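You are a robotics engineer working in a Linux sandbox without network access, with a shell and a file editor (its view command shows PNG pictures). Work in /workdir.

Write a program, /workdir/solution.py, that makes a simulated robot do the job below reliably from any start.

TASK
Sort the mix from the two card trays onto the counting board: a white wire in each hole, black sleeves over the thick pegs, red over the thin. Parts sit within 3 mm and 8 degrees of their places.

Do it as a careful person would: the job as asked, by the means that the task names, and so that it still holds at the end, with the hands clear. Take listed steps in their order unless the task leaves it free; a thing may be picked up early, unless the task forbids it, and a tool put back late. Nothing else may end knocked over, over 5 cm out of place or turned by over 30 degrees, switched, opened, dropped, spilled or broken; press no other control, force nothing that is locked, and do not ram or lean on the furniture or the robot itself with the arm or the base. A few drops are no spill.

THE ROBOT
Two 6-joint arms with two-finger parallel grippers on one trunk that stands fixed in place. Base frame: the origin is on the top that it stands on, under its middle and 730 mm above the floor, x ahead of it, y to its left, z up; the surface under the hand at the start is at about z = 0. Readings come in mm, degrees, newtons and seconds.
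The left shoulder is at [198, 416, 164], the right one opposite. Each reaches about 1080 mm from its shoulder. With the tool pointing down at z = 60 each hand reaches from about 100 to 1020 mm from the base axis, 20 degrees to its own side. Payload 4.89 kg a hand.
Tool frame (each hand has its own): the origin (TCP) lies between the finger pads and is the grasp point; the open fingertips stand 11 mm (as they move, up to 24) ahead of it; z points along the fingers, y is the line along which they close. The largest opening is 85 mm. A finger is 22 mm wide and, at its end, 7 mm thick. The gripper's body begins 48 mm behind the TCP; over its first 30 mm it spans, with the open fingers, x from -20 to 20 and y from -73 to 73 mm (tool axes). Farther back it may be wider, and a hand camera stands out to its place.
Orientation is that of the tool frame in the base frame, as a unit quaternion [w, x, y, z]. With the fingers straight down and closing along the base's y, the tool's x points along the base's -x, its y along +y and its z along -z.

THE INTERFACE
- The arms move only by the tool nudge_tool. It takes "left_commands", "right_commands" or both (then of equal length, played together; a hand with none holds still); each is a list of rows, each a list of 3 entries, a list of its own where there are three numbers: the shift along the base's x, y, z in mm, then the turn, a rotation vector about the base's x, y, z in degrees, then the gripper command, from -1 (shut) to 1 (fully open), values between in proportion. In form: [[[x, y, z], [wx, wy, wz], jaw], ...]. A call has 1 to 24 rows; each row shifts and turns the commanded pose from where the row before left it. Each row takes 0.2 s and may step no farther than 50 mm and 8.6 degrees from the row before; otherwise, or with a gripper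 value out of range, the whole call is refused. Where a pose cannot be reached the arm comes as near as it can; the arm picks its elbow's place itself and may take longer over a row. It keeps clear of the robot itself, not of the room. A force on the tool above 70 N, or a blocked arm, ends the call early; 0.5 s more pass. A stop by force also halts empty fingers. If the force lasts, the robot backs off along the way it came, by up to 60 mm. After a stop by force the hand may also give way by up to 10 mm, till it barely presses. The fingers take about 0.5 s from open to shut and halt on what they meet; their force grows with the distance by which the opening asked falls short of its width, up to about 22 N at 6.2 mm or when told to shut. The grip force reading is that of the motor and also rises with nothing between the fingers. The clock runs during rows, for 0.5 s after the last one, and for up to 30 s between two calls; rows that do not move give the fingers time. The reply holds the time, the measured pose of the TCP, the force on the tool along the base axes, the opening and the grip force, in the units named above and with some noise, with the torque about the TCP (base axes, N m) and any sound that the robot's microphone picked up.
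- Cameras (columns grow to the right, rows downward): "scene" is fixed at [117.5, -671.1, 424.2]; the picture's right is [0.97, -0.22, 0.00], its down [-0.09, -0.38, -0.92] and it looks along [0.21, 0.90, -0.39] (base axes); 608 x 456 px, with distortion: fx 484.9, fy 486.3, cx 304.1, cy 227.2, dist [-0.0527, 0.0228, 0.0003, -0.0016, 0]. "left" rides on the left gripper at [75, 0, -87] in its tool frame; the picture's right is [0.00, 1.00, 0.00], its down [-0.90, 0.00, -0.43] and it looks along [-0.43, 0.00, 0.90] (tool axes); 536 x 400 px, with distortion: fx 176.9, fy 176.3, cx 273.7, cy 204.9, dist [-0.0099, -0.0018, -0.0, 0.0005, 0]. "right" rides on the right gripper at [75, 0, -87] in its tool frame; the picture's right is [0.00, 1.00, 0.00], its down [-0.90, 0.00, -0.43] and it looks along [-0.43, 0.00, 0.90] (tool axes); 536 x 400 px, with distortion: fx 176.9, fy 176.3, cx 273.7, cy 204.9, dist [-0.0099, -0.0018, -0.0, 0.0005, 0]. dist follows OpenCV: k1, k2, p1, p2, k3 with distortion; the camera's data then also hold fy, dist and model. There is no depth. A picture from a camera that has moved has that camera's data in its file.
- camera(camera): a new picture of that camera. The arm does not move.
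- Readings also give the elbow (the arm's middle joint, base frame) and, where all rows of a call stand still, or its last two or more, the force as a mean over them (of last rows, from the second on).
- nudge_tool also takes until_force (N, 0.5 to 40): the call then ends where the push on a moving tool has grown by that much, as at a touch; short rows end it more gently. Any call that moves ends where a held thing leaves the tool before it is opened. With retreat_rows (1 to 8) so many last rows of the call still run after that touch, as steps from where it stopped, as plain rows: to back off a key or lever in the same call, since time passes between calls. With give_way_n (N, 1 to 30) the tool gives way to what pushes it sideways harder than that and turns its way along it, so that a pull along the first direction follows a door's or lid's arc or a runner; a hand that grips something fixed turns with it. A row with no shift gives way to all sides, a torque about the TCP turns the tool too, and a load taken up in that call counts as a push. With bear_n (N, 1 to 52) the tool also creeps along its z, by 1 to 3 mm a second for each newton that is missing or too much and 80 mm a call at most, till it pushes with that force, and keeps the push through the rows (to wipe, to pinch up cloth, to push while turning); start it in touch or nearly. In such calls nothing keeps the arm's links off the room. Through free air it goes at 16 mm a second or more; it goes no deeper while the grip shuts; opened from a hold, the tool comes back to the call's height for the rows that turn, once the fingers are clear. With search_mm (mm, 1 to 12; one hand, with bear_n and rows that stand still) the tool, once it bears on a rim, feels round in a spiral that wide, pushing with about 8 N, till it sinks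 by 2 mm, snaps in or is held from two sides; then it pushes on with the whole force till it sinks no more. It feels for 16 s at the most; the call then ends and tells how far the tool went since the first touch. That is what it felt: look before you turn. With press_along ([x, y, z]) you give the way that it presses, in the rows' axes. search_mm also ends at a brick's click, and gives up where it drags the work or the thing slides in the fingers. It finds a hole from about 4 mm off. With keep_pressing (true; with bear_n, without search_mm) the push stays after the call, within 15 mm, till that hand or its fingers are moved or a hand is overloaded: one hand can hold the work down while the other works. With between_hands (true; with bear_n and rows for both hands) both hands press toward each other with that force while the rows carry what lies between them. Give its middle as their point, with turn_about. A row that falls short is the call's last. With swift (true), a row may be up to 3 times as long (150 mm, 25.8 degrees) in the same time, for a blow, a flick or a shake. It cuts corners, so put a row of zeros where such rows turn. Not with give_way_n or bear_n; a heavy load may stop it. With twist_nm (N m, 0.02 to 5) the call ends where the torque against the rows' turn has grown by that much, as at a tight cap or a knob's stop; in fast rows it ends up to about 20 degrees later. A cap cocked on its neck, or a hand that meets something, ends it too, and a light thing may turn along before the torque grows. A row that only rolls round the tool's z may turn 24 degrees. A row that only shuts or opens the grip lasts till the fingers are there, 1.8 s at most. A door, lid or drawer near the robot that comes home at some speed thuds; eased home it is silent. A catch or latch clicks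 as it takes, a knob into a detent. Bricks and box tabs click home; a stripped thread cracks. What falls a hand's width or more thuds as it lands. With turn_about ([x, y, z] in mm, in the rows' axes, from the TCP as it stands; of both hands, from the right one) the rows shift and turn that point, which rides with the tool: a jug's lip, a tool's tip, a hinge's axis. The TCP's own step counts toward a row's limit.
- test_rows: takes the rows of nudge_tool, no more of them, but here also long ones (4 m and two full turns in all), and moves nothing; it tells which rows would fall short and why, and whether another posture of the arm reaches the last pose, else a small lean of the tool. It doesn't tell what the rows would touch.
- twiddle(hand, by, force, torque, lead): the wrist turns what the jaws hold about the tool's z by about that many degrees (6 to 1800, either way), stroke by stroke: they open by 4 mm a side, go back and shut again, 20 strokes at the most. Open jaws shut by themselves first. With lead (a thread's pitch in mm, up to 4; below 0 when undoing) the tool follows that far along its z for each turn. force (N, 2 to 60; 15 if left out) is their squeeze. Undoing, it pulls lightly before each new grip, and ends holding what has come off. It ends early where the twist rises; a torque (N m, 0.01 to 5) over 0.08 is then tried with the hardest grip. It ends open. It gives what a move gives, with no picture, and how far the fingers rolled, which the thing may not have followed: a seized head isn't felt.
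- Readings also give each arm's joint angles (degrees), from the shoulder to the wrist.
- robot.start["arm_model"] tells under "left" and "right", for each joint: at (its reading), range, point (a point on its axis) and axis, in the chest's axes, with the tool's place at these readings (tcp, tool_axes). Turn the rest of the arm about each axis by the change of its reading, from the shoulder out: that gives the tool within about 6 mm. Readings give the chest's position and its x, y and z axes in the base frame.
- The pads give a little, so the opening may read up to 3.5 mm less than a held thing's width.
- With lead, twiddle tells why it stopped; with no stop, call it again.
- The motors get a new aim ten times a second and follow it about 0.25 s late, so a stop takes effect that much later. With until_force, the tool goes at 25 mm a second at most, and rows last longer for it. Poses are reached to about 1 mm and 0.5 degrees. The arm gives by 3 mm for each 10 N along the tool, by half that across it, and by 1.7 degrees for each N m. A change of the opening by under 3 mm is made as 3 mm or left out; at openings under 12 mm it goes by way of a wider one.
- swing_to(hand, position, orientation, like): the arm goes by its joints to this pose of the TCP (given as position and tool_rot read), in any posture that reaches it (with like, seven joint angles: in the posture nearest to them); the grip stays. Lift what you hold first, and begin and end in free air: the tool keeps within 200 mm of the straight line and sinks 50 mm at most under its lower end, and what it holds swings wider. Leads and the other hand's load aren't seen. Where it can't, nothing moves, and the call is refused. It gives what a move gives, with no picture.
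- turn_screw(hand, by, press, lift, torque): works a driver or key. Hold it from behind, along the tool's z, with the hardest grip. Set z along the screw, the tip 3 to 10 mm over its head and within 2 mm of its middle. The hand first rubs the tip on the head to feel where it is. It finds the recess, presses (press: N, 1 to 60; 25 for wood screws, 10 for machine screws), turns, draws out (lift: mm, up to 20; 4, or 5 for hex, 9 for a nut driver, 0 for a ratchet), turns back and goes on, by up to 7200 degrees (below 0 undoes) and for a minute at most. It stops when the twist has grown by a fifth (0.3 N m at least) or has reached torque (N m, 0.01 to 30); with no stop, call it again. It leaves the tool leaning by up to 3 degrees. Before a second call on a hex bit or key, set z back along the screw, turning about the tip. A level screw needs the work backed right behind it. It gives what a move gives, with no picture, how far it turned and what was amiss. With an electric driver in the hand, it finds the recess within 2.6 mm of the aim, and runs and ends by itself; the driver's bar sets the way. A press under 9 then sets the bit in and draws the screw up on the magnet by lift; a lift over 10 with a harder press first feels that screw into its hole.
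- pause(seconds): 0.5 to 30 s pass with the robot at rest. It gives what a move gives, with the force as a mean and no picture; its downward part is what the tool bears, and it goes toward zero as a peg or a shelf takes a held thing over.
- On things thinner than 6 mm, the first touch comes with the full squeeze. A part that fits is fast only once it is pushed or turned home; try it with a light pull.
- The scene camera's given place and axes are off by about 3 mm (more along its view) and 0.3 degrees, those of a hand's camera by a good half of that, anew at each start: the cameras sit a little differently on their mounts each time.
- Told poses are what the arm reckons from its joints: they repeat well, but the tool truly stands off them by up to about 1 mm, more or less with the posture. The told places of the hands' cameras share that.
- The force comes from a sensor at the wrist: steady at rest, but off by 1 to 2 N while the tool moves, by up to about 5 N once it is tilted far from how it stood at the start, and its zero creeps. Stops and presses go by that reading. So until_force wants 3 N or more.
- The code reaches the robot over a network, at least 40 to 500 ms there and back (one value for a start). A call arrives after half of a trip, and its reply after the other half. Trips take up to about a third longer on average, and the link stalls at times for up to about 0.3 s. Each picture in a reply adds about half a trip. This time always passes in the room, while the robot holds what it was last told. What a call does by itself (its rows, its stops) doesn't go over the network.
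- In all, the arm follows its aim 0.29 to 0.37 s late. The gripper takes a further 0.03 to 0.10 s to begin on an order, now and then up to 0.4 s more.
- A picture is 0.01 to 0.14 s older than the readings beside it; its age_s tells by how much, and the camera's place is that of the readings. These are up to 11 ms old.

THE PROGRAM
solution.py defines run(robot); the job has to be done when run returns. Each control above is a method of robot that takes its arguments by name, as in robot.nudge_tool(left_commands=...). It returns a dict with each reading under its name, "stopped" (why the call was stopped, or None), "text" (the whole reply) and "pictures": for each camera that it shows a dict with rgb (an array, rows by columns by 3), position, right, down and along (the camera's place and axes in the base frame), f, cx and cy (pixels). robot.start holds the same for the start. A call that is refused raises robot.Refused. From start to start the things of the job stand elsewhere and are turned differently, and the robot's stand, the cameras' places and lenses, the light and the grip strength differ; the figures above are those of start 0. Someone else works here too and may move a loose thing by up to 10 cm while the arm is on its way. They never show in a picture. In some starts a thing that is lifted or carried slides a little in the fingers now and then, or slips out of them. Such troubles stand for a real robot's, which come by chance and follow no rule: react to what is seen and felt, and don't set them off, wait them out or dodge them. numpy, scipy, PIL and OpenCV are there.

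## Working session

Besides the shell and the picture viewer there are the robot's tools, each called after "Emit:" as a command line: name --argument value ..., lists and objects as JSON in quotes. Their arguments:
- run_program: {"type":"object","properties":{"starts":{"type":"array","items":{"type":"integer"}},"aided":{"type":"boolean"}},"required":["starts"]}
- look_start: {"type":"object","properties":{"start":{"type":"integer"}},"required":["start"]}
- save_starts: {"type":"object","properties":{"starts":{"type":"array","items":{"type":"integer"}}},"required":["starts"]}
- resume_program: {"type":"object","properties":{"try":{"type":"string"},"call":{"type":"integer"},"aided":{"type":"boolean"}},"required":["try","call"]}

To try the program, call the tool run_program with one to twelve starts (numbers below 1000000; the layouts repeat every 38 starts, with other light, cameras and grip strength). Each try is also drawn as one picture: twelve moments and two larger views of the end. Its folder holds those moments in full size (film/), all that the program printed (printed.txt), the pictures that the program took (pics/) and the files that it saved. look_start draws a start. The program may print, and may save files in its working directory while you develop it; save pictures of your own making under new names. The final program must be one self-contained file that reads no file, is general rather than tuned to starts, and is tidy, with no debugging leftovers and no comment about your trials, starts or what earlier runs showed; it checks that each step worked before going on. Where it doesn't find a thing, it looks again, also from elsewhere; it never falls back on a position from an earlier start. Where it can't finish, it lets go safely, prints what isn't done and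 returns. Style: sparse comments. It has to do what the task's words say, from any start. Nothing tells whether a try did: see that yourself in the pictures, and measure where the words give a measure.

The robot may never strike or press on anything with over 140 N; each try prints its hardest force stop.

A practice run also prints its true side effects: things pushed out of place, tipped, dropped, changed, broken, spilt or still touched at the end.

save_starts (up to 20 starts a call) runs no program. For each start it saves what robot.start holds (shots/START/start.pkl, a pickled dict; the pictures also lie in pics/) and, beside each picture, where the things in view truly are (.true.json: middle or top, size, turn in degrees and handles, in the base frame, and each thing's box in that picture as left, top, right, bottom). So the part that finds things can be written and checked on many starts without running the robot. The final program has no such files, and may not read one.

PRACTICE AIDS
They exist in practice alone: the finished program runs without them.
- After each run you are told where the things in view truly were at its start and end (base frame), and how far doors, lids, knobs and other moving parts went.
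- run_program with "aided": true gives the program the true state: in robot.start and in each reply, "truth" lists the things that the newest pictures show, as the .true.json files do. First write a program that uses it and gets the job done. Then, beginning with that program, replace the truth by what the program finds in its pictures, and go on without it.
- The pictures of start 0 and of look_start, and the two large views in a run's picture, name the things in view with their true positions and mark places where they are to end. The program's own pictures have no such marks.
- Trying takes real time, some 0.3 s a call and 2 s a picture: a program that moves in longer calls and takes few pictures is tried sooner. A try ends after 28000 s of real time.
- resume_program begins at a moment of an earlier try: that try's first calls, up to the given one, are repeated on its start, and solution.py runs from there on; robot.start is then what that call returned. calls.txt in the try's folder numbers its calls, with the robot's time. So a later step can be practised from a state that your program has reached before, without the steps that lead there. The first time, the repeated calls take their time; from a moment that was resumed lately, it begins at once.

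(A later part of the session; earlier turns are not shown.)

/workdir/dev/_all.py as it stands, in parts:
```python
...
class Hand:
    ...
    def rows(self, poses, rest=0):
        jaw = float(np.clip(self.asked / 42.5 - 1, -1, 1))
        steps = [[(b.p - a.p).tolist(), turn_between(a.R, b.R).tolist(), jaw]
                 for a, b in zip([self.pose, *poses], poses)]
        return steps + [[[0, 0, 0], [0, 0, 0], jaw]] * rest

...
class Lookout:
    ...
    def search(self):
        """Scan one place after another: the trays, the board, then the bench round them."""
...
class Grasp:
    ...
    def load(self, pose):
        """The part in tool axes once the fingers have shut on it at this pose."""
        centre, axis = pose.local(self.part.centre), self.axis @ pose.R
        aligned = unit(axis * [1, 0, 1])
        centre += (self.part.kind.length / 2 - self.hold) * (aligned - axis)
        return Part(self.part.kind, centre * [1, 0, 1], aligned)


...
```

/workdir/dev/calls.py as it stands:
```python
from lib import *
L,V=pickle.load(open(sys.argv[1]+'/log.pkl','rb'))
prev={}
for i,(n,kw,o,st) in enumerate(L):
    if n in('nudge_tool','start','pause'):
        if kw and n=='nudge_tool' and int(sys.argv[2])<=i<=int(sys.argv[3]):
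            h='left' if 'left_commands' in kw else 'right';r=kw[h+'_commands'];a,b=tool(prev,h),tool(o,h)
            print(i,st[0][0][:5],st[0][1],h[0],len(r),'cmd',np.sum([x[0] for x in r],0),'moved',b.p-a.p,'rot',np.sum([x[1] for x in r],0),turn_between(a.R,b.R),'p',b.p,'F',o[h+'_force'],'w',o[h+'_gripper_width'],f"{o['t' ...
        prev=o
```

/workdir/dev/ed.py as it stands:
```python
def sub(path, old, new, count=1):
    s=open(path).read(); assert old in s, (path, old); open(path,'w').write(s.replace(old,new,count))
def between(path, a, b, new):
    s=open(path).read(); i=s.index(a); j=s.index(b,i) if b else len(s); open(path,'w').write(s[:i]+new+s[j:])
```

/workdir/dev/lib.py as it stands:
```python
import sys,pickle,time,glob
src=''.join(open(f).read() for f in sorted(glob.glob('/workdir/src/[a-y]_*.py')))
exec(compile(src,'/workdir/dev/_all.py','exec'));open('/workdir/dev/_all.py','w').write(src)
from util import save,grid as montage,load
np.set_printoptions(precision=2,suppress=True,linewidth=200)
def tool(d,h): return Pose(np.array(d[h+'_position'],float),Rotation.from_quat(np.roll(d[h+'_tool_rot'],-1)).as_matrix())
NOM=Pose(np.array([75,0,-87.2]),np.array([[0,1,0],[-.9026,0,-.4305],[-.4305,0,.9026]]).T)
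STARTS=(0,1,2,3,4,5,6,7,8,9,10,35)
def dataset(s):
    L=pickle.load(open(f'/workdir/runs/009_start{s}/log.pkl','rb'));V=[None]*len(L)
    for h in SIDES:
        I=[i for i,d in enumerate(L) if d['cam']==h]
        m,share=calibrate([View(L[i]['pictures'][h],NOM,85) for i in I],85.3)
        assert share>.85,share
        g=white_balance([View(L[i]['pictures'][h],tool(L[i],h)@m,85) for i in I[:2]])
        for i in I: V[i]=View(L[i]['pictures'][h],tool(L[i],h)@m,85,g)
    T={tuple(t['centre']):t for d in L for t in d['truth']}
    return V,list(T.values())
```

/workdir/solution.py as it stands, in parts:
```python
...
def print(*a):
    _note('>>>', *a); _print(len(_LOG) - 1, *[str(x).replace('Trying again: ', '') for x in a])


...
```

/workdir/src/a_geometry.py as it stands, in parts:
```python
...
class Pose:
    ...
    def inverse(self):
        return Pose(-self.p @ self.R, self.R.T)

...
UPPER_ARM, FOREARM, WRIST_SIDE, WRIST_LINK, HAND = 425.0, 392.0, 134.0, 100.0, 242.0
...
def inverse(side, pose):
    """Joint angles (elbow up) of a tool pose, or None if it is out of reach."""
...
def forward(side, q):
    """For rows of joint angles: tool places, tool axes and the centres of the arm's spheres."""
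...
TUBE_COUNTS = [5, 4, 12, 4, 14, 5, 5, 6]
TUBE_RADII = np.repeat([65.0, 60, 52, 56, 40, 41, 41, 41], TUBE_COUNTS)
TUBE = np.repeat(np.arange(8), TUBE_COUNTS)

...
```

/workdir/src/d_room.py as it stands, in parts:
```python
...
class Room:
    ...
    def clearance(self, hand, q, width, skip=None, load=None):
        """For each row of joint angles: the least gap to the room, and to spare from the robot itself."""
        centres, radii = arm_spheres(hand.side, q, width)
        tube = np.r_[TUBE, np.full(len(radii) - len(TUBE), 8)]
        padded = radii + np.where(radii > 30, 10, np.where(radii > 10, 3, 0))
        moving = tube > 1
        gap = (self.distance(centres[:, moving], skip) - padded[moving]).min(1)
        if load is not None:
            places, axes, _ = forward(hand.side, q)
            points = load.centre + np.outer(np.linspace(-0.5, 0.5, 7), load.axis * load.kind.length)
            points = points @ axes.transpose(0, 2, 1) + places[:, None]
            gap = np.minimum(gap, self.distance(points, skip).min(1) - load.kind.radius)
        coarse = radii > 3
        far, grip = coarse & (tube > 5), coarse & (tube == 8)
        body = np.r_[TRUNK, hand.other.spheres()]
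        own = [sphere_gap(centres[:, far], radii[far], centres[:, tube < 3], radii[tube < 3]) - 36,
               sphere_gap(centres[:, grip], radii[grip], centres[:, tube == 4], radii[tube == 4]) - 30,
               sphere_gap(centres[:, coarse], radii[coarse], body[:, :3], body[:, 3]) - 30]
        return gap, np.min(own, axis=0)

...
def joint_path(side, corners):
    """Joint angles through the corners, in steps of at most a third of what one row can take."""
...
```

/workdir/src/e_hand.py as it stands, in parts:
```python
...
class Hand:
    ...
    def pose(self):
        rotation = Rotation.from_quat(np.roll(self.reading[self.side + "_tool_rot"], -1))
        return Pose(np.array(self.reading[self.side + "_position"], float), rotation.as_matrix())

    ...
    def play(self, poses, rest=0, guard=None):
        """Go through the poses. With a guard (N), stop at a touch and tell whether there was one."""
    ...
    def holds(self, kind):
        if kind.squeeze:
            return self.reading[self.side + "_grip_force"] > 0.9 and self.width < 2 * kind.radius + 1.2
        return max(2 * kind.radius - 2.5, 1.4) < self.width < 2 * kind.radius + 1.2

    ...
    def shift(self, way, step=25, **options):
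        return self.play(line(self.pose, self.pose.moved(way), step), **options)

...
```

```bash
cd /workdir; cat src/a_geometry.py src/b_things.py src/d_room.py src/e_hand.py > solution.py; cat >> solution.py <<'E'

def run(robot):
    np.set_printoptions(precision=1, suppress=True, linewidth=200)
    reading = dict(robot.start); h = Hand(robot, reading, None, 'left'); h.asked = 0
    def joints(pitch, z, q4):
        a, b = 400.0, z - 164
        cosine = (a * a + b * b - UPPER_ARM**2 - FOREARM**2) / (2 * UPPER_ARM * FOREARM)
        elbow = np.arccos(cosine)
        lift = np.arctan2(a, b) - np.arctan2(FOREARM * np.sin(elbow), UPPER_ARM + FOREARM * cosine)
        return np.array([np.radians(-80), lift, elbow, lift + elbow - np.radians(pitch), np.radians(q4), np.radians(120)])
    def go(q):
        path = joint_path('left', [inverse('left', h.pose), q]); P, R, _ = forward('left', path)
        h.play([Pose(p, r) for p, r in list(zip(P, R))[2::2]] + [Pose(P[-1], R[-1])], rest=2)
    go(joints(-10, 400, 20))
    for pitch in (-20, -35, -50, -65, -80, -90):
        try:
            go(joints(pitch, 200, 16)); go(joints(pitch, 96, 16))
            out = []
            for i in range(26):
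                z0 = h.pose.p[2]; F0 = h.force
                reading.update(robot.nudge_tool(left_commands=[[[0, 0, -2], [0, 0, 0], -1]] + [[[0, 0, 0], [0, 0, 0], -1]] * 2))
                q = np.radians(np.delete(reading['left_joint angles'], 2))
                zb = forward('left', q)[2][0][43][2]
                out.append(round(float(zb), 1))
                if reading['stopped'] or (len(out) > 2 and out[-3] - out[-1] < 1.5): break
            print(pitch, out, np.degrees(q), h.pose.p, h.force, reading['stopped'])
            robot.camera(camera='scene')
            h.shift(60 * Z)
        except Setback as e: print(pitch, e)
E
python -m py_compile solution.py
```

```text
(no output)
```

Emit:
run_program --starts '[0]' --aided true

```text
start 0: the program ran to its end; ended at 211 s after 122 calls; force stops 0; side effects: none; picture: runs/021_start0/film.png
truly, at the start (base frame, mm): white wire offcut middle [288.0, 544.0, 13.0], turned -169.0 degrees; black rubber sleeve middle [352.0, 556.0, 10.0], turned -150.0 degrees; red plastic sleeve middle [365.0, 493.0, 8.0], turned -150.0 degrees; white wire offcut middle [296.0, 480.0, 13.0], turned 8.0 degrees; black rubber sleeve middle [374.0, 426.0, 10.0], turned -150.0 degrees; black rubber sleeve middle [227.0, 503.0, 10.0], turned -150.0 degrees; white wire offcut middle [311.0, 416.0, 13.0], turned -170.0 degrees; red plastic sleeve middle [239.0, 426.0, 8.0], turned -150.0 degrees; red plastic sleeve middle [248.0, -78.0, 8.0], turned 7.0 degrees; white wire offcut middle [311.0, -95.0, 13.0], turned 7.0 degrees; black rubber sleeve middle [372.0, -130.0, 10.0], turned 7.0 degrees; black rubber sleeve middle [233.0, -144.0, 10.0], turned 7.0 degrees; white wire offcut middle [300.0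, -160.0, 13.0], turned 167.0 degrees; red plastic sleeve middle [356.0, -207.0, 8.0], turned 7.0 degrees; white wire offcut middle [284.0, -220.0, 13.0], turned -10.0 degrees; black rubber sleeve middle [220.0, -211.0, 10.0], turned 7.0 degrees
truly, at the end (base frame, mm): white wire offcut middle [288.0, 544.0, 13.0], turned -169.0 degrees; black rubber sleeve middle [352.0, 556.0, 10.0], turned -150.0 degrees; red plastic sleeve middle [365.0, 493.0, 8.0], turned -150.0 degrees; white wire offcut middle [296.0, 480.0, 13.0], turned 8.0 degrees; black rubber sleeve middle [374.0, 426.0, 10.0], turned -150.0 degrees; black rubber sleeve middle [227.0, 503.0, 10.0], turned -150.0 degrees; white wire offcut middle [311.0, 416.0, 13.0], turned -170.0 degrees; red plastic sleeve middle [239.0, 426.0, 8.0], turned -150.0 degrees; red plastic sleeve middle [248.0, -78.0, 8.0], turned 7.0 degrees; white wire offcut middle [311.0, -95.0, 13.0], turned 7.0 degrees; black rubber sleeve middle [372.0, -130.0, 10.0], turned 7.0 degrees; black rubber sleeve middle [233.0, -144.0, 10.0], turned 7.0 degrees; white wire offcut middle [300.0, -160.0, 13.0], turned 167.0 degrees; red plastic sleeve middle [356.0, -207.0, 8.0], turned 7.0 degrees; white wire offcut middle [284.0, -220.0, 13.0], turned -10.0 degrees; black rubber sleeve middle [220.0, -211.0, 10.0], turned 7.0 degrees
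-20 [94.8, 92.9, 90.8, 88.8, 86.9, 84.8, 82.9, 81.5, 79.6, 77.5, 75.5, 73.6, 71.7, 69.6, 68.3, 67.6, 80.1] [-80.   45.8 120.1 185.7  16.  119.5] [510.8 865.6  51. ] [-0.3  2.3 -1.5] stopped in row 2 (left hand): the arm was blocked (forearm on something outside); the commanded pose is now the measured one
-35 [93.0, 90.9, 89.0, 86.9, 85.0, 83.1, 80.3, 78.4, 76.6, 74.7, 72.7, 70.7, 68.7, 68.0, 67.5] [-80.   47.7 119.7 204.   16.3 121.1] [511.4 868.5  74. ] [-0.8  2.1 -1.1] None
-35 the left hand fell short
-50 [94.1, 92.2, 90.2, 88.1, 86.2, 83.4, 81.5, 79.6, 77.5, 75.5, 73.6, 71.5, 69.6, 68.3, 67.6, 80.8] [-80.   45.7 120.1 216.1  15.9 119.9] [510.8 863.3 115.2] [-0.7  2.2 -1.5] stopped in row 3 (left hand): the arm was blocked (forearm on something outside); the commanded pose is now the measured one
-65 [93.4, 91.3, 89.4, 87.4, 85.4, 83.4, 81.5, 79.4, 77.5, 75.4, 73.4, 71.5, 69.4, 68.2, 67.6, 79.2] [-80.   45.9 120.2 231.7  16.1 120.2] [508.3 850.5 143.2] [-0.8  1.8 -1.5] stopped in row 3 (left hand): the arm was blocked (forearm on something outside); the commanded pose is now the measured one
-80 [93.9, 91.8, 89.9, 87.8, 85.9, 84.0, 82.0, 80.1, 77.3, 75.4, 73.6, 72.4, 70.3, 68.3, 67.8, 80.1] [-79.9  45.8 120.1 246.2  15.9 119.9] [505.5 830.9 167.9] [-1.4  2.  -1.7] stopped in row 3 (left hand): the arm was blocked (forearm on something outside); the commanded pose is now the measured one
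-90 [94.1, 92.2, 90.1, 88.1, 86.2, 84.1, 82.2, 80.1, 78.2, 76.8, 74.8, 72.9, 71.0, 68.9, 68.2, 67.6] [-80.   47.7 119.6 257.8  16.4 120. ] [501.6 817.1 169.5] [-1.   1.9 -1.4] None
-90 the left hand fell short
```

View /workdir/runs/021_start0/film.png

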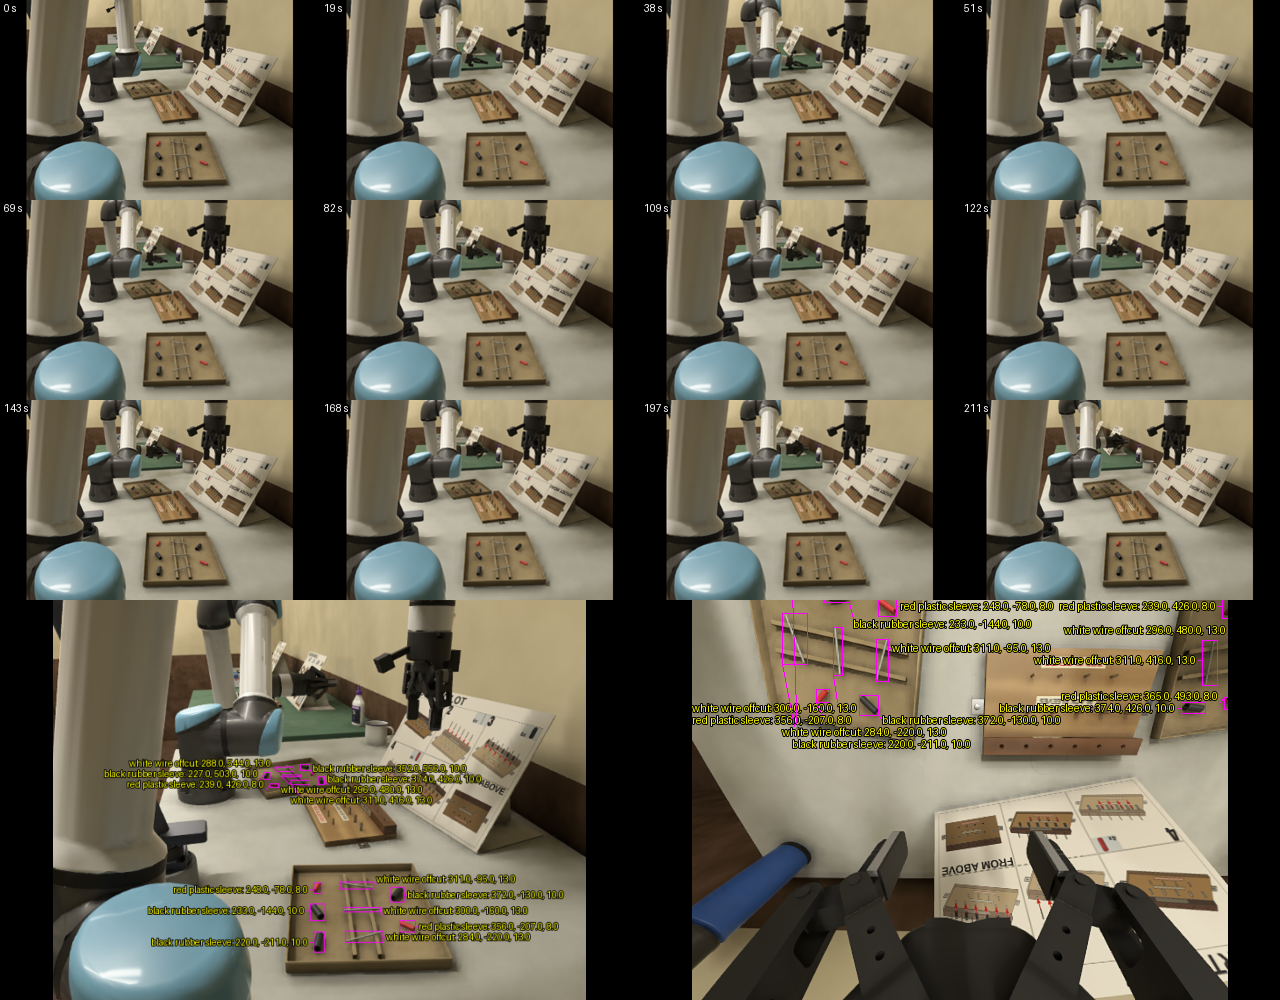

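```bash
cd /workdir; python - <<'E'
s=open('solution.py').read()
s=s.replace("def joints(pitch, z, q4):\n        a, b = 400.0, z - 164","def joints(pitch, z, q4, a=400.0, pan=-80):\n        b = z - 164")
s=s.replace("np.radians(-80), lift","np.radians(pan), lift")
s=s.replace("for pitch in (-20, -35, -50, -65, -80, -90):","for pitch, a, pan in ((-50, 300, -85), (-50, 335, -85), (-50, 470, -80), (-70, 540, -60), (-70, 590, -53)):")
s=s.replace("go(joints(pitch, 200, 16)); go(joints(pitch, 96, 16))","go(joints(pitch, 220, 16, a, pan)); go(joints(pitch, 86, 16, a, pan))")
s=s.replace("h.shift(60 * Z)\n        except","reading.update(robot.nudge_tool(left_commands=[[[0, 0, 20], [0, 0, 0], -1]] * 3 + [[[0, 0, 0], [0, 0, 0], -1]] * 2))\n        except")
s=s.replace("            robot.camera(camera='scene')\n","")
open('solution.py','w').write(s)
E
```

```text
(no output)
```

Emit:
run_program --starts '[0]' --aided true

```text
start 0: the program ran to its end; ended at 142 s after 74 calls; force stops 0; side effects: none; picture: runs/022_start0/film.png
truly, at the start (base frame, mm): white wire offcut middle [288.0, 544.0, 13.0], turned -169.0 degrees; black rubber sleeve middle [352.0, 556.0, 10.0], turned -150.0 degrees; red plastic sleeve middle [365.0, 493.0, 8.0], turned -150.0 degrees; white wire offcut middle [296.0, 480.0, 13.0], turned 8.0 degrees; black rubber sleeve middle [374.0, 426.0, 10.0], turned -150.0 degrees; black rubber sleeve middle [227.0, 503.0, 10.0], turned -150.0 degrees; white wire offcut middle [311.0, 416.0, 13.0], turned -170.0 degrees; red plastic sleeve middle [239.0, 426.0, 8.0], turned -150.0 degrees; red plastic sleeve middle [248.0, -78.0, 8.0], turned 7.0 degrees; white wire offcut middle [311.0, -95.0, 13.0], turned 7.0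 degrees; black rubber sleeve middle [372.0, -130.0, 10.0], turned 7.0 degrees; black rubber sleeve middle [233.0, -144.0, 10.0], turned 7.0 degrees; white wire offcut middle [300.0, -160.0, 13.0], turned 167.0 degrees; red plastic sleeve middle [356.0, -207.0, 8.0], turned 7.0 degrees; white wire offcut middle [284.0, -220.0, 13.0], turned -10.0 degrees; black rubber sleeve middle [220.0, -211.0, 10.0], turned 7.0 degrees
truly, at the end (base frame, mm): white wire offcut middle [288.0, 544.0, 13.0], turned -169.0 degrees; black rubber sleeve middle [352.0, 556.0, 10.0], turned -150.0 degrees; red plastic sleeve middle [365.0, 493.0, 8.0], turned -150.0 degrees; white wire offcut middle [296.0, 480.0, 13.0], turned 8.0 degrees; black rubber sleeve middle [374.0, 426.0, 10.0], turned -150.0 degrees; black rubber sleeve middle [227.0, 503.0, 10.0], turned -150.0 degrees; white wire offcut middle [311.0, 416.0, 13.0], turned -170.0 degrees; red plastic sleeve middle [239.0, 426.0, 8.0], turned -150.0 degrees; red plastic sleeve middle [248.0, -78.0, 8.0], turned 7.0 degrees; white wire offcut middle [311.0, -95.0, 13.0], turned 7.0 degrees; black rubber sleeve middle [372.0, -130.0, 10.0], turned 7.0 degrees; black rubber sleeve middle [233.0, -144.0, 10.0], turned 7.0 degrees; white wire offcut middle [300.0, -160.0, 13.0], turned 167.0 degrees; red plastic sleeve middle [356.0, -207.0, 8.0], turned 7.0 degrees; white wire offcut middle [284.0, -220.0, 13.0], turned -10.0 degrees; black rubber sleeve middle [220.0, -211.0, 10.0], turned 7.0 degrees
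-50 [83.5, 81.4, 79.8, 77.8, 75.7, 73.6, 71.5, 70.4, 68.3, 67.8, 80.9] [-85.   43.4 135.4 229.3  15.9 120. ] [461.4 801.8 115.7] [-0.9  2.2 -1.8] stopped in row 2 (left hand): the arm was blocked (forearm on something outside); the commanded pose is now the measured one
-50 [83.1, 81.4, 79.1, 76.9, 75.2, 72.8, 71.1, 68.9, 68.3, 80.8] [-85.   43.8 130.3 224.7  16.2 120.6] [464.1 836.4 114.9] [-0.7  1.6 -0.9] stopped in row 3 (left hand): the arm was blocked (forearm on something outside); the commanded pose is now the measured one
-50 [84.0, 82.6, 80.1, 77.9, 76.6, 74.1, 71.9, 69.7, 68.0, 67.5, 66.6] [-80.   50.8 108.2 209.1  15.9 119.8] [522.4 932.3 103. ] [-0.8  2.  -0.9] None
-70 [84.9, 82.1, 80.6, 78.7, 76.2, 74.7, 71.8, 70.3, 68.4, 67.8, 66.9, 66.3, 79.6] [-60.   53.4  96.1 219.4  15.9 119.4] [696.  788.3 150.9] [-0.2  2.6 -1.6] stopped in row 3 (left hand): the arm was blocked (forearm on something outside); the commanded pose is now the measured one
-70 [84.5, 82.8, 80.8, 78.1, 76.4, 74.1, 72.1, 70.4, 68.8, 66.7, 67.1, 66.5] [-53.   58.7  85.6 214.5  16.  119.8] [767.3 748.4 138.8] [-0.5  2.5 -1.7] None
```

```bash
cd /workdir; python - <<'E'
s=open('solution.py').read()
s=s.replace("((-50, 300, -85), (-50, 335, -85), (-50, 470, -80), (-70, 540, -60), (-70, 590, -53))","((-90, 330, -125), (-60, 330, -125), (-35, 330, -125), (75, 400, -80), (90, 400, -80), (110, 400, -80), (135, 400, -80))")
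s=s.replace("go(joints(pitch, 220, 16, a, pan)); go(joints(pitch, 86, 16, a, pan))","up = 100 * max(0, np.sin(np.radians(pitch))); go(joints(pitch, 220 + up, 16, a, pan)); go(joints(pitch, 76 + up, 16, a, pan))")
s=s.replace("[2][0][43][2]","[2][0][43][2] - up")
s=s.replace("np.radians(120)])","np.radians(120 if pitch < 0 else 10)])")
open('solution.py','w').write(s)
E
```

```text
(no output)
```

Emit:
run_program --starts '[0]' --aided true

```text
start 0: the program ran to its end; ended at 216 s after 112 calls; force stops 0; side effects: none; picture: runs/023_start0/film.png
truly, at the start (base frame, mm): white wire offcut middle [288.0, 544.0, 13.0], turned -169.0 degrees; black rubber sleeve middle [352.0, 556.0, 10.0], turned -150.0 degrees; red plastic sleeve middle [365.0, 493.0, 8.0], turned -150.0 degrees; white wire offcut middle [296.0, 480.0, 13.0], turned 8.0 degrees; black rubber sleeve middle [374.0, 426.0, 10.0], turned -150.0 degrees; black rubber sleeve middle [227.0, 503.0, 10.0], turned -150.0 degrees; white wire offcut middle [311.0, 416.0, 13.0], turned -170.0 degrees; red plastic sleeve middle [239.0, 426.0, 8.0], turned -150.0 degrees; red plastic sleeve middle [248.0, -78.0, 8.0], turned 7.0 degrees; white wire offcut middle [311.0, -95.0, 13.0], turned 7.0 degrees; black rubber sleeve middle [372.0, -130.0, 10.0], turned 7.0 degrees; black rubber sleeve middle [233.0, -144.0, 10.0], turned 7.0 degrees; white wire offcut middle [300.0, -160.0, 13.0], turned 167.0 degrees; red plastic sleeve middle [356.0, -207.0, 8.0], turned 7.0 degrees; white wire offcut middle [284.0, -220.0, 13.0], turned -10.0 degrees; black rubber sleeve middle [220.0, -211.0, 10.0], turned 7.0 degrees
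truly, at the end (base frame, mm): white wire offcut middle [288.0, 544.0, 13.0], turned -169.0 degrees; black rubber sleeve middle [352.0, 556.0, 10.0], turned -150.0 degrees; red plastic sleeve middle [365.0, 493.0, 8.0], turned -150.0 degrees; white wire offcut middle [296.0, 480.0, 13.0], turned 8.0 degrees; black rubber sleeve middle [374.0, 426.0, 10.0], turned -150.0 degrees; black rubber sleeve middle [227.0, 503.0, 10.0], turned -150.0 degrees; white wire offcut middle [311.0, 416.0, 13.0], turned -170.0 degrees; red plastic sleeve middle [239.0, 426.0, 8.0], turned -150.0 degrees; red plastic sleeve middle [248.0, -78.0, 8.0], turned 7.0 degrees; white wire offcut middle [311.0, -95.0, 13.0], turned 7.0 degrees; black rubber sleeve middle [372.0, -130.0, 10.0], turned 7.0 degrees; black rubber sleeve middle [233.0, -144.0, 10.0], turned 7.0 degrees; white wire offcut middle [300.0, -160.0, 13.0], turned 167.0 degrees; red plastic sleeve middle [356.0, -207.0, 8.0], turned 7.0 degrees; white wire offcut middle [284.0, -220.0, 13.0], turned -10.0 degrees; black rubber sleeve middle [220.0, -211.0, 10.0], turned 7.0 degrees
-90 [73.7, 71.5, 69.2, 67.5, 65.2, 63.5, 61.2, 59.5, 57.2, 56.1, 54.9, 68.0] [-125.    46.   130.4  266.6   15.9  120.4] [132.9 954.7 168. ] [-2.1  0.  -1.1] stopped in row 2 (left hand): the arm was blocked (forearm on something outside); the commanded pose is now the measured one
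-60 [73.7, 71.4, 69.7, 67.5, 65.2, 63.5, 62.9, 61.8, 74.8] [-125.    44.8  130.7  235.7   15.9  120.4] [109.7 988.5 128.8] [-1.9  0.2 -0.8] stopped in row 2 (left hand): the arm was blocked (forearm on something outside); the commanded pose is now the measured one
-35 [73.7, 71.4, 69.7, 67.5, 65.7, 63.5, 61.8, 59.5, 57.2, 56.1, 68.5] [-125.    45.9  130.6  211.6   16.   119.9] [102.4 998.2  71.5] [-2.3  0.6 -0.9] stopped in row 3 (left hand): the arm was blocked (forearm on something outside); the commanded pose is now the measured one
75 [73.8, 71.7, 69.6, 67.5, 65.4, 65.7, 66.0] [-79.9  33.2 122.4  83.6  16.   13.2] [484.5 711.4  46.8] [2.7 0.5 7.5] None
90 [75.0, 72.9, 70.8, 68.7, 66.6, 64.5, 62.4, 60.3, 58.2, 56.1, 56.0, 56.7] [-79.9  34.1 122.3  69.1  16.   12.4] [479.5 684.2  54.1] [0.9 1.1 4.4] None
110 [73.4, 71.3, 69.2, 67.1, 65.0, 62.9, 60.8, 58.7, 56.6, 54.5, 52.4, 50.6, 48.5, 47.1, 45.0, 42.9, 42.6, 46.2] [-79.9  36.5 122.3  51.7  15.4  13. ] [474.8 654.6  64.2] [0.  1.9 1.7] None
135 [72.7, 70.8, 68.9, 66.8, 65.0, 62.9, 60.8, 59.4, 57.5, 55.4, 53.4, 51.5, 48.7, 46.6, 44.7, 42.6, 42.1, 41.0, 54.3] [-79.9  39.1 121.1  24.8  15.8   9.6] [470.9 634.9 101.5] [-0.1  2.3 -2.3] stopped in row 3 (left hand): the arm was blocked (hand on something outside); the commanded pose is now the measured one
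```

```bash
cd /workdir; cat dev/t9.py; ls shots
```

```text
from lib import *
# offline reach check over all layouts
ref={'left':[(WIRE,288,544,23),(WIRE,296,480,177),(WIRE,311,416,17),(BLACK,374,426,85),(BLACK,352,556,120),(BLACK,227,503,68),(RED,239,426,133),(RED,365,493,60)],
'right':[(WIRE,311,-95,152),(WIRE,284,-220,8),(WIRE,300,-160,171),(BLACK,372,-130,43),(BLACK,220,-211,69),(BLACK,233,-144,102),(RED,248,-78,60),(RED,356,-207,128)]}
tr0={'left':flat(298.5,479,9.7),'right':flat(300.4,-156,-11.8)}
yaw0={'left':-150,'right':7}
class Fake:
    def __init__(s,st): s.start=st
def build(s):
    st,T=load(s);job=Job(Fake(st));room=job.room
    room.board=flat(334.5,160,-45) if s%38 in (6,35) else flat(374.5,200,0);room.clutter=np.full((5,5),1e3)
    for side in SIDES:
        best=None
        ts=[t for t in T if t['name'][:5] in('black','red p','white') and (t['centre'][1]>200)==(side=='left')]
        sl=[t for t in ts if t['name'][0]!='w']
        if not sl: continue
        dy=sl[0]['yaw']-yaw0[side];R=turn(dy*Z)
        for k,x,y,a in ref[side]:
            if k.name[:3]!=sl[0]['name'][:3]: continue
            M=Pose(np.array([*sl[0]['centre'][:2],0])-R@[x,y,0],R)
            e=sum(min(np.linalg.norm(M([r[1],r[2],0])[:2]-t['centre'][:2]) for r in ref[side] if r[0].name[:3]==t['name'][:3]) for t in ts)
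            if best is None or e<best[0]: best=(e,M)
        M=best[1];room.trays.append(M@tr0[side])
        for k,x,y,a in ref[side]: room.loose.append(Part(k,M([x,y,(12 if k is WIRE else 4)+k.radius]),M.R@heading(a)))
    for h in job.hands: put(h,h.home)
    return job
def put(h,p):
    h.reading[h.side+'_position']=p.p;h.reading[h.side+'_tool_rot']=np.roll(Rotation.from_matrix(p.R).as_quat(),1);h.reading[h.side+'_gripper_width']=12
def fake_travel(h,goal,rest=0):
    r=h.room.route(h,h.pose,goal,12,h.load)
    if r is None: o.append('NOROUTE-'+sys._getframe(1).f_code.co_name)
    put(h,goal);return len(r[0]) if r else 0
Hand.travel=fake_travel
if __name__=='__main__':
  for s in eval(sys.argv[1]):
    job=build(s);room=job.room;P=job.planner;o=[];t0=time.time();verbose=len(sys.argv)>2
    for kind in KINDS:
        while room.vacant(kind):
            t1=time.time();plan=P.choose(kind)
            if plan is None: break
            g,laid=plan;h=g.hand;h.other.go_home()
            part=g.part;tag=f'{kind.name[0]}{part.centre[:2].round().astype(int).tolist()}'
            pose=P.grasp_pose(g);h.travel(P.viewpoint(g));put(h,pose.moved(40*Z));room.loose.remove(part);h.load=g.load(pose)
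            if laid:
                h.travel(P.grasp_pose(laid).moved(40*Z));room.loose.append(laid.part);h.load=None
                o.append(f'{tag}{h.side[0]}{g.lean}=>{laid.part.centre[:2].round().astype(int).tolist()}({time.time()-t1:.0f}s)');continue
            pl=P.placing(h,h.load,h.pose)
            if pl is None: o.append(tag+'NOPL');h.load=None;continue
            n=h.travel(P.hover_pose(pl[0],h.load,pl[1]));pl[0].filled=True
            put(h,P.retreat(P.place_pose(room.board,pl[0],h.load,pl[1],P.release_height(pl[0],h.load)))[-1]);h.load=None
            if verbose: o.append(f'{tag}{g.hand.side[0]}{g.lean},{g.twist}>{pl[0].y:.0f},{pl[1]}({n})')
        for part in [p for p in room.loose if p.kind is kind]:
            o.append(f'{kind.name[0]}{part.centre[:2].round().astype(int).tolist()}LEFT')
    for h in job.hands: h.go_home()
    print(s,len(room.trays),' '.join(o),round(time.time()-t0),flush=True)
0
1
10
11
12
13
14
15
16
17
18
19
2
20
21
22
23
24
25
26
27
28
29
3
30
31
32
33
34
35
36
37
38
39
4
5
6
7
8
9
```

```bash
cd /workdir; PYTHONPATH=dev python - <<'E'
from ed import *
sub('src/a_geometry.py','TUBE = np.repeat(np.arange(8), TUBE_COUNTS)','TUBE_MARGINS = np.repeat([15.0, 15, 18, 18, 32, 26, 10, 10], TUBE_COUNTS)\nTUBE = np.repeat(np.arange(8), TUBE_COUNTS)')
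sub('src/d_room.py',"padded = radii + np.where(radii > 30, 10, np.where(radii > 10, 3, 0))","padded = radii + np.where(radii > 30, 10, np.where(radii > 10, 3, 0))\n        padded[:len(TUBE)] = TUBE_RADII + TUBE_MARGINS")
E
cd dev; (timeout 560 python t9.py "range(0,19)" > /tmp/t9a.txt 2>&1 &) ; (timeout 560 python t9.py "range(19,38)" > /tmp/t9b.txt 2>&1 &); python - <<'E'
from lib import *
for r in sorted(glob.glob('/workdir/runs/0[12][09]_start*')):
    if r.split('/')[-1][:3] not in('019','020'): continue
    L,V=pickle.load(open(r+'/log.pkl','rb'));o=[]
    for i,(n,kw,d,st) in enumerate(L):
        if n=='nudge_tool':
            h='left' if 'left_commands' in kw else 'right';rows=kw[h+'_commands']
            if st[0][0]=='pick' and abs(rows[0][2]+0.7647)<.01 and not any(any(x[0]) for x in rows):
                o.append(f"{i}{h[0]}:{d[h+'_gripper_width']}/{d[h+'_grip_force']}")
    print(r[-10:],' '.join(o))
E
```

```text
019_start1 160r:10.8/1.6 181r:10.5/2.1 203r:13.2/0.0 216l:10.8/1.3 238l:10.5/2.2 258l:10.8/1.8 282r:10.8/2.0
019_start2 156l:10.8/2.1 178l:10.4/2.7 199l:10.8/1.7 222r:10.8/1.6 245r:10.4/3.7 267r:10.8/1.8
019_start3 160r:10.4/1.2 180r:10.4/3.1 201r:10.8/1.8 224l:10.8/1.9 250l:9.2/7.8 252l:10.4/1.7 273l:9.2/7.9 275l:10.4/2.0
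019_start6 169r:10.9/2.1 202l:10.9/1.5 225l:10.5/2.6 247l:9.2/8.7 249l:10.5/1.8 272l:9.5/7.4 274l:10.9/1.5 299l:10.5/2.3 320r:10.5/2.2 338r:9.2/7.5 340r:10.9/2.1
020_start1 162r:10.8/1.6 185r:10.5/2.7 205r:10.8/0.9 218l:10.8/1.9 239l:10.5/2.7 260l:10.8/1.3 282r:10.5/2.0
20_start19 159r:10.9/1.5 181r:10.5/2.5 203r:9.0/7.3 205r:10.5/2.0 226l:10.9/1.9 249l:10.5/2.5 272l:9.0/8.0 274l:9.8/6.4 276l:9.4/7.6 278l:10.9/1.5
20_start35 158r:10.8/1.8 180r:10.4/2.2 204l:10.8/1.4 225l:10.8/2.0 245l:10.4/2.8 273r:10.4/1.3 290r:10.0/4.6 292r:10.4/2.6
020_start4 169r:10.8/2.0 190r:10.5/3.1 212r:10.8/1.4 233l:10.8/1.6 255l:10.5/3.4 278l:10.8/1.0
020_start5 161r:10.8/1.8 184r:9.4/7.9 186r:10.4/2.4 206r:8.6/10.7 208r:10.8/1.6 229l:10.8/2.1 250l:8.6/8.3 252l:10.1/2.7 276l:10.8/2.2
020_start6 157r:10.5/1.6 181l:10.9/2.5 203l:9.9/2.4 205l:10.5/0.9 218l:9.5/6.7 220l:10.9/1.6 244l:10.5/1.9 269l:9.2/8.1 271l:10.5/2.3 294r:10.5/2.6 313r:10.9/1.2
020_start7 162r:10.8/1.7 189r:10.4/1.5 211l:10.8/1.6 236l:10.4/2.1 259l:9.7/6.9 261l:9.7/6.7 263l:9.7/7.4 265l:9.2/7.1 279l:10.8/2.3 303r:9.7/6.7 305r:9.2/7.3 307r:10.8/2.1
020_start8 158r:10.8/1.6 182r:9.3/7.3 184r:10.8/1.8 207r:10.5/2.6 231l:10.8/1.7 253l:10.5/2.9 275l:10.8/1.9
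```

```bash
cd /workdir; PYTHONPATH=dev python - <<'E'
from ed import *
sub('src/e_hand.py','"_grip_force"] > 0.9','"_grip_force"] > 0.5')
E
grep -B4 -A1 "^\[344.*ins" runs/020_start19/notes.txt | cut -c1-200; sed -n '/^\[360/,$p' runs/020_start19/notes.txt | cut -c1-200 | head -14; cd dev; python calls.py ../runs/020_start19 318 346 | cut -c1-190; python - <<'E'
from lib import *
for s,c in ((7,179),(35,262)):
    L,V=pickle.load(open(f'/workdir/runs/020_start{s}/log.pkl','rb'))
    print(L[c][0],L[c][2]['text'][:400] if L[c][0]=='test_rows' else '')
E
```

```text
[311 717s]     ins 0  depth 9.5/9.0 end [-0.42  0.19]
[314 721s]   PLACE azimuth=30 miss=[-0.42  0.19 -9.49] y 21.0 board [ 0.14  0.37 -1.09] seat [0.46 0.95 0.6 ] truth [333. 221.  26.] tilt 0
[323 742s] PICK l red s [372. 504.   8.] az -118 lean 34 hold 5 w 7.0/29.9 explained=0.87 error=0.04 along -0.3 side 0.4
[327 752s]     load gauge [ 1.46  0.63 -0.6  -0.7 ] lean 36 truth-est along 0.7 perp -0.3 tilt 7
[344 782s]     ins 2 push=[-0.6 -0.6  4.1] depth -1.9/9.0 end [ 1.38 -0.6 ]
[344 782s]   PLACE azimuth=-90 y 63.0 board [-0.17 -0.73 -0.63] truth [335. 261.  42.] tilt 2
[360 824s] SCAN [372. 504.   8.] [0, 0, 3] [([247.0, -123.0], 17), ([304.0, 494.0], 4)]
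[370 847s] PICK r red s [163. -78.   8.] az -109 lean 39 hold 5 w 7.4/30.0 explained=0.9 error=0.12 along 1.2 side -2.7
[373 854s]     load gauge [ 1.4   0.46 -0.05 -0.25] lean 41 truth-est along 1.6 perp -0.5 tilt 3
[378 866s]     ins 0  depth 8.9/9.0 end [0.6  0.28]
[381 870s]   PLACE azimuth=80 miss=[ 0.6   0.28 -8.9 ] y -21.0 board [-0.78  0.66 -0.13] seat [0.41 0.91 1.28] truth [333. 179.  26.] tilt 0
[391 897s] PICK r red s [ 321. -140.    8.] az 157 lean 34 hold 5 w 7.4/30.0 explained=0.85 error=0.06 along -0.3 side 0.1
[395 910s]     load gauge [ 1.62  0.69 -0.   -0.25] lean 36 truth-est along 0.7 perp -0.4 tilt 1
[399 920s]     ins 0  depth 9.7/9.0 end [-0.09  0.37]
[402 924s]   PLACE azimuth=80 miss=[-0.09  0.37 -9.72] y -63.0 board [-0.6   0.48  0.16] seat [0.43 0.91 0.91] truth [333. 137.  26.] tilt 0
[412 950s] PICK l red s [372. 505.   8.] az -118 lean 28 hold 5 w 7.4/30.3 explained=0.89 error=0.14 along 1.0 side 0.2
[416 961s]     load gauge [ 1.81  0.89  0.2  -0.05] lean 29 truth-est along 0.1 perp -1.0 tilt 2
[422 974s]     ins 0  depth 8.9/9.0 end [-0.04 -0.29]
[425 979s]   PLACE azimuth=-85 miss=[-0.04 -0.29 -8.85] y 63.0 board [-0.48 -0.12 -1.05] seat [0.46 0.92 1.04] truth [333. 263.  26.] tilt 0
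[427 984s] SCAN [365. 140.   0.] [0, 0, 0] [([247.0, -123.0], 17), ([304.0, 494.0], 4)]
318 pick 1369 l 1 cmd [ 0.47  0.28 -5.45] moved [ 0.8  0.8 -5.3] rot [ 0.18  0.18 -1.54] [-0.02 -0.04 -1.55] p [377.7 513.6  56.9] F [1.0, -1.3, 1.5] w 16.4 2.4s 
319 pick 1370 l 6 cmd [ -0.33  -0.52 -23.15] moved [ -0.6  -0.5 -23.5] rot [0.2  0.21 0.01] [ 0.44  0.39 -0.07] p [377.1 513.1  33.4] F [1.1, -0.8, 1.3] w 16.4 2.3s 
320 pick 1374 l 12 cmd [ 0.27 -0.02 -6.65] moved [-0.1 -0.1 -3.3] rot [-0.24 -0.18  0.07] [0. 0. 0.] p [377.  513.   30.1] F [1.1, -1.2, 2.0] w 16.4 2.7s stopped in row 9 (left hand): the fo
321 pick 1378 l 1 cmd [0.  0.  0.7] moved [-0.1  0.   1. ] rot [0. 0. 0.] [0. 0. 0.] p [376.9 513.   31.1] F [1.2, -0.8, 0.9] w 16.4 1.3s 
322 pick 1381 l 4 cmd [0 0 0] moved [0.4 0.4 1.4] rot [0 0 0] [-0.03 -0.1   0.2 ] p [377.3 513.4  32.5] F [1.6, -1.1, 5.4] w 7.0 2.1s 
323 pick 1385 l 5 cmd [ 0.  0. 40.] moved [-0.1 -1.5 38. ] rot [0. 0. 0.] [ 0.11  0.03 -0.09] p [377.2 511.9  70.5] F [0.9, -0.7, 0.6] w 7.0 2.1s 
324 appro 1437 l 24 cmd [ -40.67 -212.14   10.12] moved [ -40.9 -211.4   10.8] rot [  3.38 116.63 146.47] [ -27.13 -116.79 -125.06] p [336.3 300.5  81.3] F [1.6, -0.5, 1.2] w 7.0 6.7s 
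325 appro 1437 l 2 cmd [ -3.15 -12.52   0.93] moved [ -2.6 -12.4   1.4] rot [-1.44 10.27  8.4 ] [-1.46 10.37  7.93] p [333.7 288.1  82.7] F [1.6, -0.5, 1.2] w 7.0 1.5s 
326 appro 1438 l 6 cmd [ -0.32  -0.86 -16.15] moved [ -0.5  -0.9 -16.5] rot [-0.21 -0.02  0.56] [ 0.11 -0.09  0.69] p [333.2 287.2  66.2] F [1.6, -0.8, 1.2] w 7.0 2.3s 
328 place 1457 l 4 cmd [ -0.09  -0.15 -11.25] moved [ -0.2   0.1 -11.2] rot [1.32 0.07 0.07] [0.91 0.19 0.36] p [333.  287.3  55. ] F [1.7, -0.9, 1.3] w 7.0 2.7s 
329 inser 1410 l 3 cmd [0 0 0] moved [0.1 0.  0.1] rot [0 0 0] [0. 0. 0.] p [333.1 287.3  55.1] F [1.5, -0.6, 1.3] w 7.0 1.7s 
330 inser 1412 l 16 cmd [ 0.    0.   -9.33] moved [-0.1  0.2 -2.7] rot [0. 0. 0.] [0. 0. 0.] p [333.  287.5  52.4] F [1.8, -0.8, 2.1] w 7.0 2.6s stopped in row 9 (left hand): the force on th
331 inser 1415 l 4 cmd [ 0.  0. -1.] moved [ 0.2  0.2 -0.1] rot [0. 0. 0.] [-0.18 -0.04 -0.07] p [333.2 287.7  52.3] F [1.6, -0.6, 5.2] w 6.6 1.9s 
332 inser 1425 l 1 cmd [0.   0.   1.39] moved [-0.7 -0.8  0.1] rot [0. 0. 0.] [0.18 0.04 0.07] p [332.5 286.9  52.4] F [1.7, -0.6, 1.5] w 6.6 1.3s 
333 inser 1409 l 2 cmd [2. 0. 0.] moved [2.6 0.3 0.8] rot [ 0.5 -0.5 -0. ] [ 0.55 -0.62 -0.14] p [335.1 287.2  53.2] F [1.6, -0.7, 1.1] w 6.6 1.5s 
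334 inser 1410 l 3 cmd [0 0 0] moved [ 0.   0.1 -0.1] rot [0 0 0] [-0.    0.07  0.14] p [335.1 287.3  53.1] F [1.5, -0.8, 1.1] w 6.6 1.7s 
335 inser 1412 l 12 cmd [ 0.    0.   -7.09] moved [-0.1  0.  -0.6] rot [0. 0. 0.] [-0.18 -0.04 -0.07] p [335.  287.3  52.5] F [1.5, -0.9, 1.8] w 6.6 1.9s stopped in row 5 (left hand): the fo
336 inser 1415 l 4 cmd [ 0.  0. -1.] moved [ 0.  -0.1  0.1] rot [0. 0. 0.] [0.18 0.04 0.07] p [335.  287.2  52.6] F [1.0, -1.6, 6.4] w 6.6 1.9s 
337 inser 1425 l 1 cmd [0.   0.   1.41] moved [0.1 0.  0.1] rot [0. 0. 0.] [ 0.11 -0.11 -0.03] p [335.1 287.2  52.7] F [1.7, -0.9, 2.1] w 6.6 1.3s 
338 inser 1409 l 2 cmd [ 0. -1.  0.] moved [-0.2 -1.7 -0.1] rot [0.5 0.5 0. ] [ 0.43  0.44 -0.04] p [334.9 285.5  52.6] F [1.5, -1.0, 1.3] w 6.6 1.4s 
339 inser 1409 l 2 cmd [0. 1. 0.] moved [0.3 1.9 0. ] rot [-0.5  0.5 -0. ] [-0.55  0.69 -0.08] p [335.2 287.4  52.6] F [1.3, -0.7, 1.0] w 6.6 1.5s 
340 inser 1409 l 2 cmd [ 0. -1.  0.] moved [-0.4 -1.5  0. ] rot [0.5 0.5 0. ] [0.61 0.55 0.17] p [334.8 285.9  52.6] F [1.3, -0.4, 1.4] w 6.6 1.5s 
341 inser 1410 l 3 cmd [0 0 0] moved [0. 0. 0.] rot [0 0 0] [0. 0. 0.] p [334.8 285.9  52.6] F [1.2, -0.4, 1.3] w 6.6 1.7s 
342 inser 1412 l 11 cmd [ 0.    0.   -6.32] moved [0.1 0.1 0. ] rot [0. 0. 0.] [0. 0. 0.] p [334.9 286.   52.6] F [1.4, -0.6, 2.0] w 6.6 1.9s stopped in row 5 (left hand): the force on the t
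343 inser 1415 l 4 cmd [ 0.  0. -1.] moved [ 0.   0.1 -0.1] rot [0. 0. 0.] [-0.14 -0.    0.  ] p [334.9 286.1  52.5] F [0.6, -1.0, 5.4] w 6.6 1.9s 
344 inser 1425 l 1 cmd [0.   0.   1.72] moved [-0.1  0.1  0.7] rot [0. 0. 0.] [ 0.14  0.   -0.  ] p [334.8 286.2  53.2] F [1.3, -0.6, 0.9] w 6.6 1.3s 
345 recov 1481 l 4 cmd [0 0 0] moved [ 0.   0.  -0.1] rot [0 0 0] [0. 0. 0.] p [334.8 286.2  53.1] F [1.4, -0.6, 1.0] w 6.6 1.9s 
346 recov 1485 l 5 cmd [ 0.  0. 30.] moved [-0.3 -0.1 29.9] rot [0. 0. 0.] [0. 0. 0.] p [334.5 286.1  83. ] F [1.1, -1.1, 0.6] w 6.6 2.1s 
camera 
camera 
```

```bash
cd /workdir/dev; python - <<'E'
from lib import *
import re
for r in sorted(glob.glob('/workdir/runs/0[12][09]_start*')):
    if r.split('/')[-1][:3] not in('019','020'): continue
    L,V=pickle.load(open(r+'/log.pkl','rb'));N=open(r+'/notes.txt').read().split('\n');o=[]
    for j,l in enumerate(N):
        m=re.match(r'\[(\d+) .*PICK (.) red.* lean (\S+) .* w (\S+) .*along (\S+) side (\S+)',l)
        if m and 'load' in N[j+1]:
            c=int(m[1]);h={'l':'left','r':'right'}[m[2]];a,b=L[c-2][2],L[c-1][2]
            t=re.search(r'truth-est along (\S+) perp (\S+) tilt (\S+)',N[j+1]);g=re.search(r'lean (\S+)',N[j+1])
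            o.append(f"[{m[3]} w{m[4].split('/')[0]} dz{b[h+'_position'][2]-a[h+'_position'][2]:.1f} dF{b[h+'_force'][2]-a[h+'_force'][2]:.1f} al{m[5]} sd{m[6]} ->{g and g[1]} t{t and t[3]} ins{re.search(r'ins (.)',N[j+2])[1] if 'ins' in N[j+2] else '-'}]")
    print(r[-7:],' '.join(o))
E
cat /tmp/t9a.txt /tmp/t9b.txt
```

```text
_start1 [28 w7.6 dz0.0 dF-0.3 al0.4 sd-0.3 ->30 t0 ins0] [34 w7.6 dz0.1 dF0.0 al0.8 sd-0.5 ->36 t1 ins0] [34 w7.6 dz0.0 dF0.3 al0.4 sd1.5 ->34 t1 ins0] [34 w7.3 dz0.1 dF0.8 al1.0 sd1.1 ->29 t7 ins-] [34 w7.6 dz-0.1 dF0.2 al0.0 sd0.1 ->34 t1 ins0] [34 w7.6 dz0.0 dF0.0 al0.6 sd-0.9 ->35 t0 ins0] [34 w7.6 dz0.0 dF-0.2 al0.9 sd0.1 ->37 t2 ins0] [39 w7.6 dz0.1 dF0.4 al-0.3 sd0.2 ->41 t0 ins0] [39 w7.6 dz0.0 dF0.2 al-0.4 sd-0.3 ->42 t2 ins0]
_start2 [34 w7.6 dz0.0 dF-0.1 al0.3 sd-0.1 ->36 t0 ins0] [34 w7.6 dz0.0 dF0.5 al2.2 sd0.5 ->35 t0 ins0] [34 w7.2 dz0.8 dF2.1 al0.8 sd-1.3 ->35 t2 ins0] [34 w7.6 dz0.3 dF1.0 al0.0 sd0.0 ->27 tNone ins-] [34 w7.6 dz0.0 dF-0.3 al0.0 sd0.0 ->34 tNone ins0]
_start3 [34 w7.5 dz0.0 dF0.0 al2.3 sd-0.4 ->36 t1 ins0] [28 w7.5 dz0.0 dF0.3 al-0.1 sd0.9 ->30 t1 ins0] [34 w7.5 dz0.0 dF0.0 al-0.1 sd-0.2 ->36 t1 ins0] [34 w7.5 dz-0.4 dF-0.3 al-0.5 sd0.1 ->35 t1 ins0]
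_start6 [34 w7.5 dz0.0 dF-0.2 al-0.0 sd-0.1 ->34 t0 ins0] [34 w7.5 dz-0.1 dF-0.1 al0.7 sd-0.3 ->33 t2 ins0] [34 w7.5 dz-0.1 dF-0.1 al0.7 sd0.1 ->36 t1 ins0] [39 w7.5 dz0.1 dF0.4 al-0.5 sd-0.8 ->41 t3 ins0] [39 w7.5 dz0.0 dF-0.1 al0.0 sd0.0 ->39 tNone ins0] [39 w7.5 dz-0.1 dF-0.1 al0.2 sd-0.8 ->41 t1 ins0] [28 w7.1 dz0.2 dF1.6 al1.6 sd-0.9 ->29 t2 ins0]
_start1 [34 w7.6 dz0.0 dF-0.1 al0.7 sd-0.6 ->35 t0 ins0] [34 w7.6 dz0.0 dF-0.7 al-0.0 sd0.8 ->35 t1 ins0] [34 w7.3 dz0.1 dF0.0 al0.9 sd-0.4 ->35 t2 ins0] [34 w7.3 dz0.5 dF1.6 al-1.0 sd-2.3 ->36 t3 ins0]
start19 [34 w7.4 dz0.0 dF0.1 al0.7 sd0.5 ->35 t1 ins0] [34 w7.0 dz1.4 dF4.5 al-0.3 sd0.4 ->36 t7 ins2] [39 w7.4 dz0.3 dF2.0 al1.2 sd-2.7 ->41 t3 ins0] [34 w7.4 dz0.1 dF0.0 al-0.3 sd0.1 ->36 t1 ins0] [28 w7.4 dz0.0 dF-0.2 al1.0 sd0.2 ->29 t2 ins0]
start35 [34 w7.6 dz0.0 dF-0.1 al0.0 sd0.0 ->35 tNone ins0] [34 w7.6 dz0.1 dF0.2 al0.0 sd0.0 ->35 tNone ins0] [34 w7.6 dz0.0 dF0.0 al0.0 sd0.0 ->34 tNone ins0] [34 w7.6 dz0.0 dF0.3 al0.0 sd0.0 ->35 tNone ins0]
_start4 [34 w7.7 dz0.1 dF1.8 al0.0 sd0.0 ->32 tNone ins0] [34 w7.3 dz0.0 dF0.0 al0.0 sd0.0 ->34 tNone ins0] [34 w7.7 dz0.0 dF-0.1 al0.0 sd0.0 ->36 tNone ins0] [34 w7.7 dz0.0 dF0.6 al0.0 sd0.0 ->36 tNone ins0]
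_start5 [34 w7.6 dz0.3 dF0.8 al0.0 sd0.0 ->36 tNone ins0] [28 w7.6 dz0.2 dF0.4 al0.0 sd0.0 ->29 tNone ins0] [34 w7.6 dz0.0 dF0.4 al0.0 sd0.0 ->35 tNone ins0] [34 w7.6 dz-0.1 dF-0.3 al0.0 sd0.0 ->35 tNone ins0]
_start6 [34 w7.5 dz0.0 dF0.1 al0.6 sd-0.2 ->34 t1 ins0] [34 w7.1 dz0.2 dF0.8 al1.3 sd-0.9 ->34 t3 ins0] [34 w7.5 dz0.0 dF0.4 al0.8 sd0.2 ->36 t0 ins0] [34 w7.5 dz0.0 dF-0.1 al-0.1 sd-0.5 ->36 t1 ins0]
_start7 [34 w7.6 dz0.0 dF0.0 al0.0 sd0.0 ->35 tNone ins0] [34 w7.6 dz0.0 dF0.0 al0.0 sd0.0 ->35 tNone ins0] [34 w7.6 dz0.4 dF3.2 al0.0 sd0.0 ->35 tNone ins0] [34 w7.6 dz-0.2 dF-0.1 al0.0 sd0.0 ->35 tNone ins0]
_start8 [34 w7.5 dz-0.1 dF0.0 al0.0 sd0.0 ->35 tNone ins0] [34 w7.5 dz0.1 dF0.6 al0.0 sd0.0 ->35 tNone ins0] [34 w7.5 dz0.0 dF-0.3 al0.0 sd0.0 ->36 tNone ins0] [34 w7.5 dz0.0 dF0.1 al0.0 sd0.0 ->36 tNone ins0]
```

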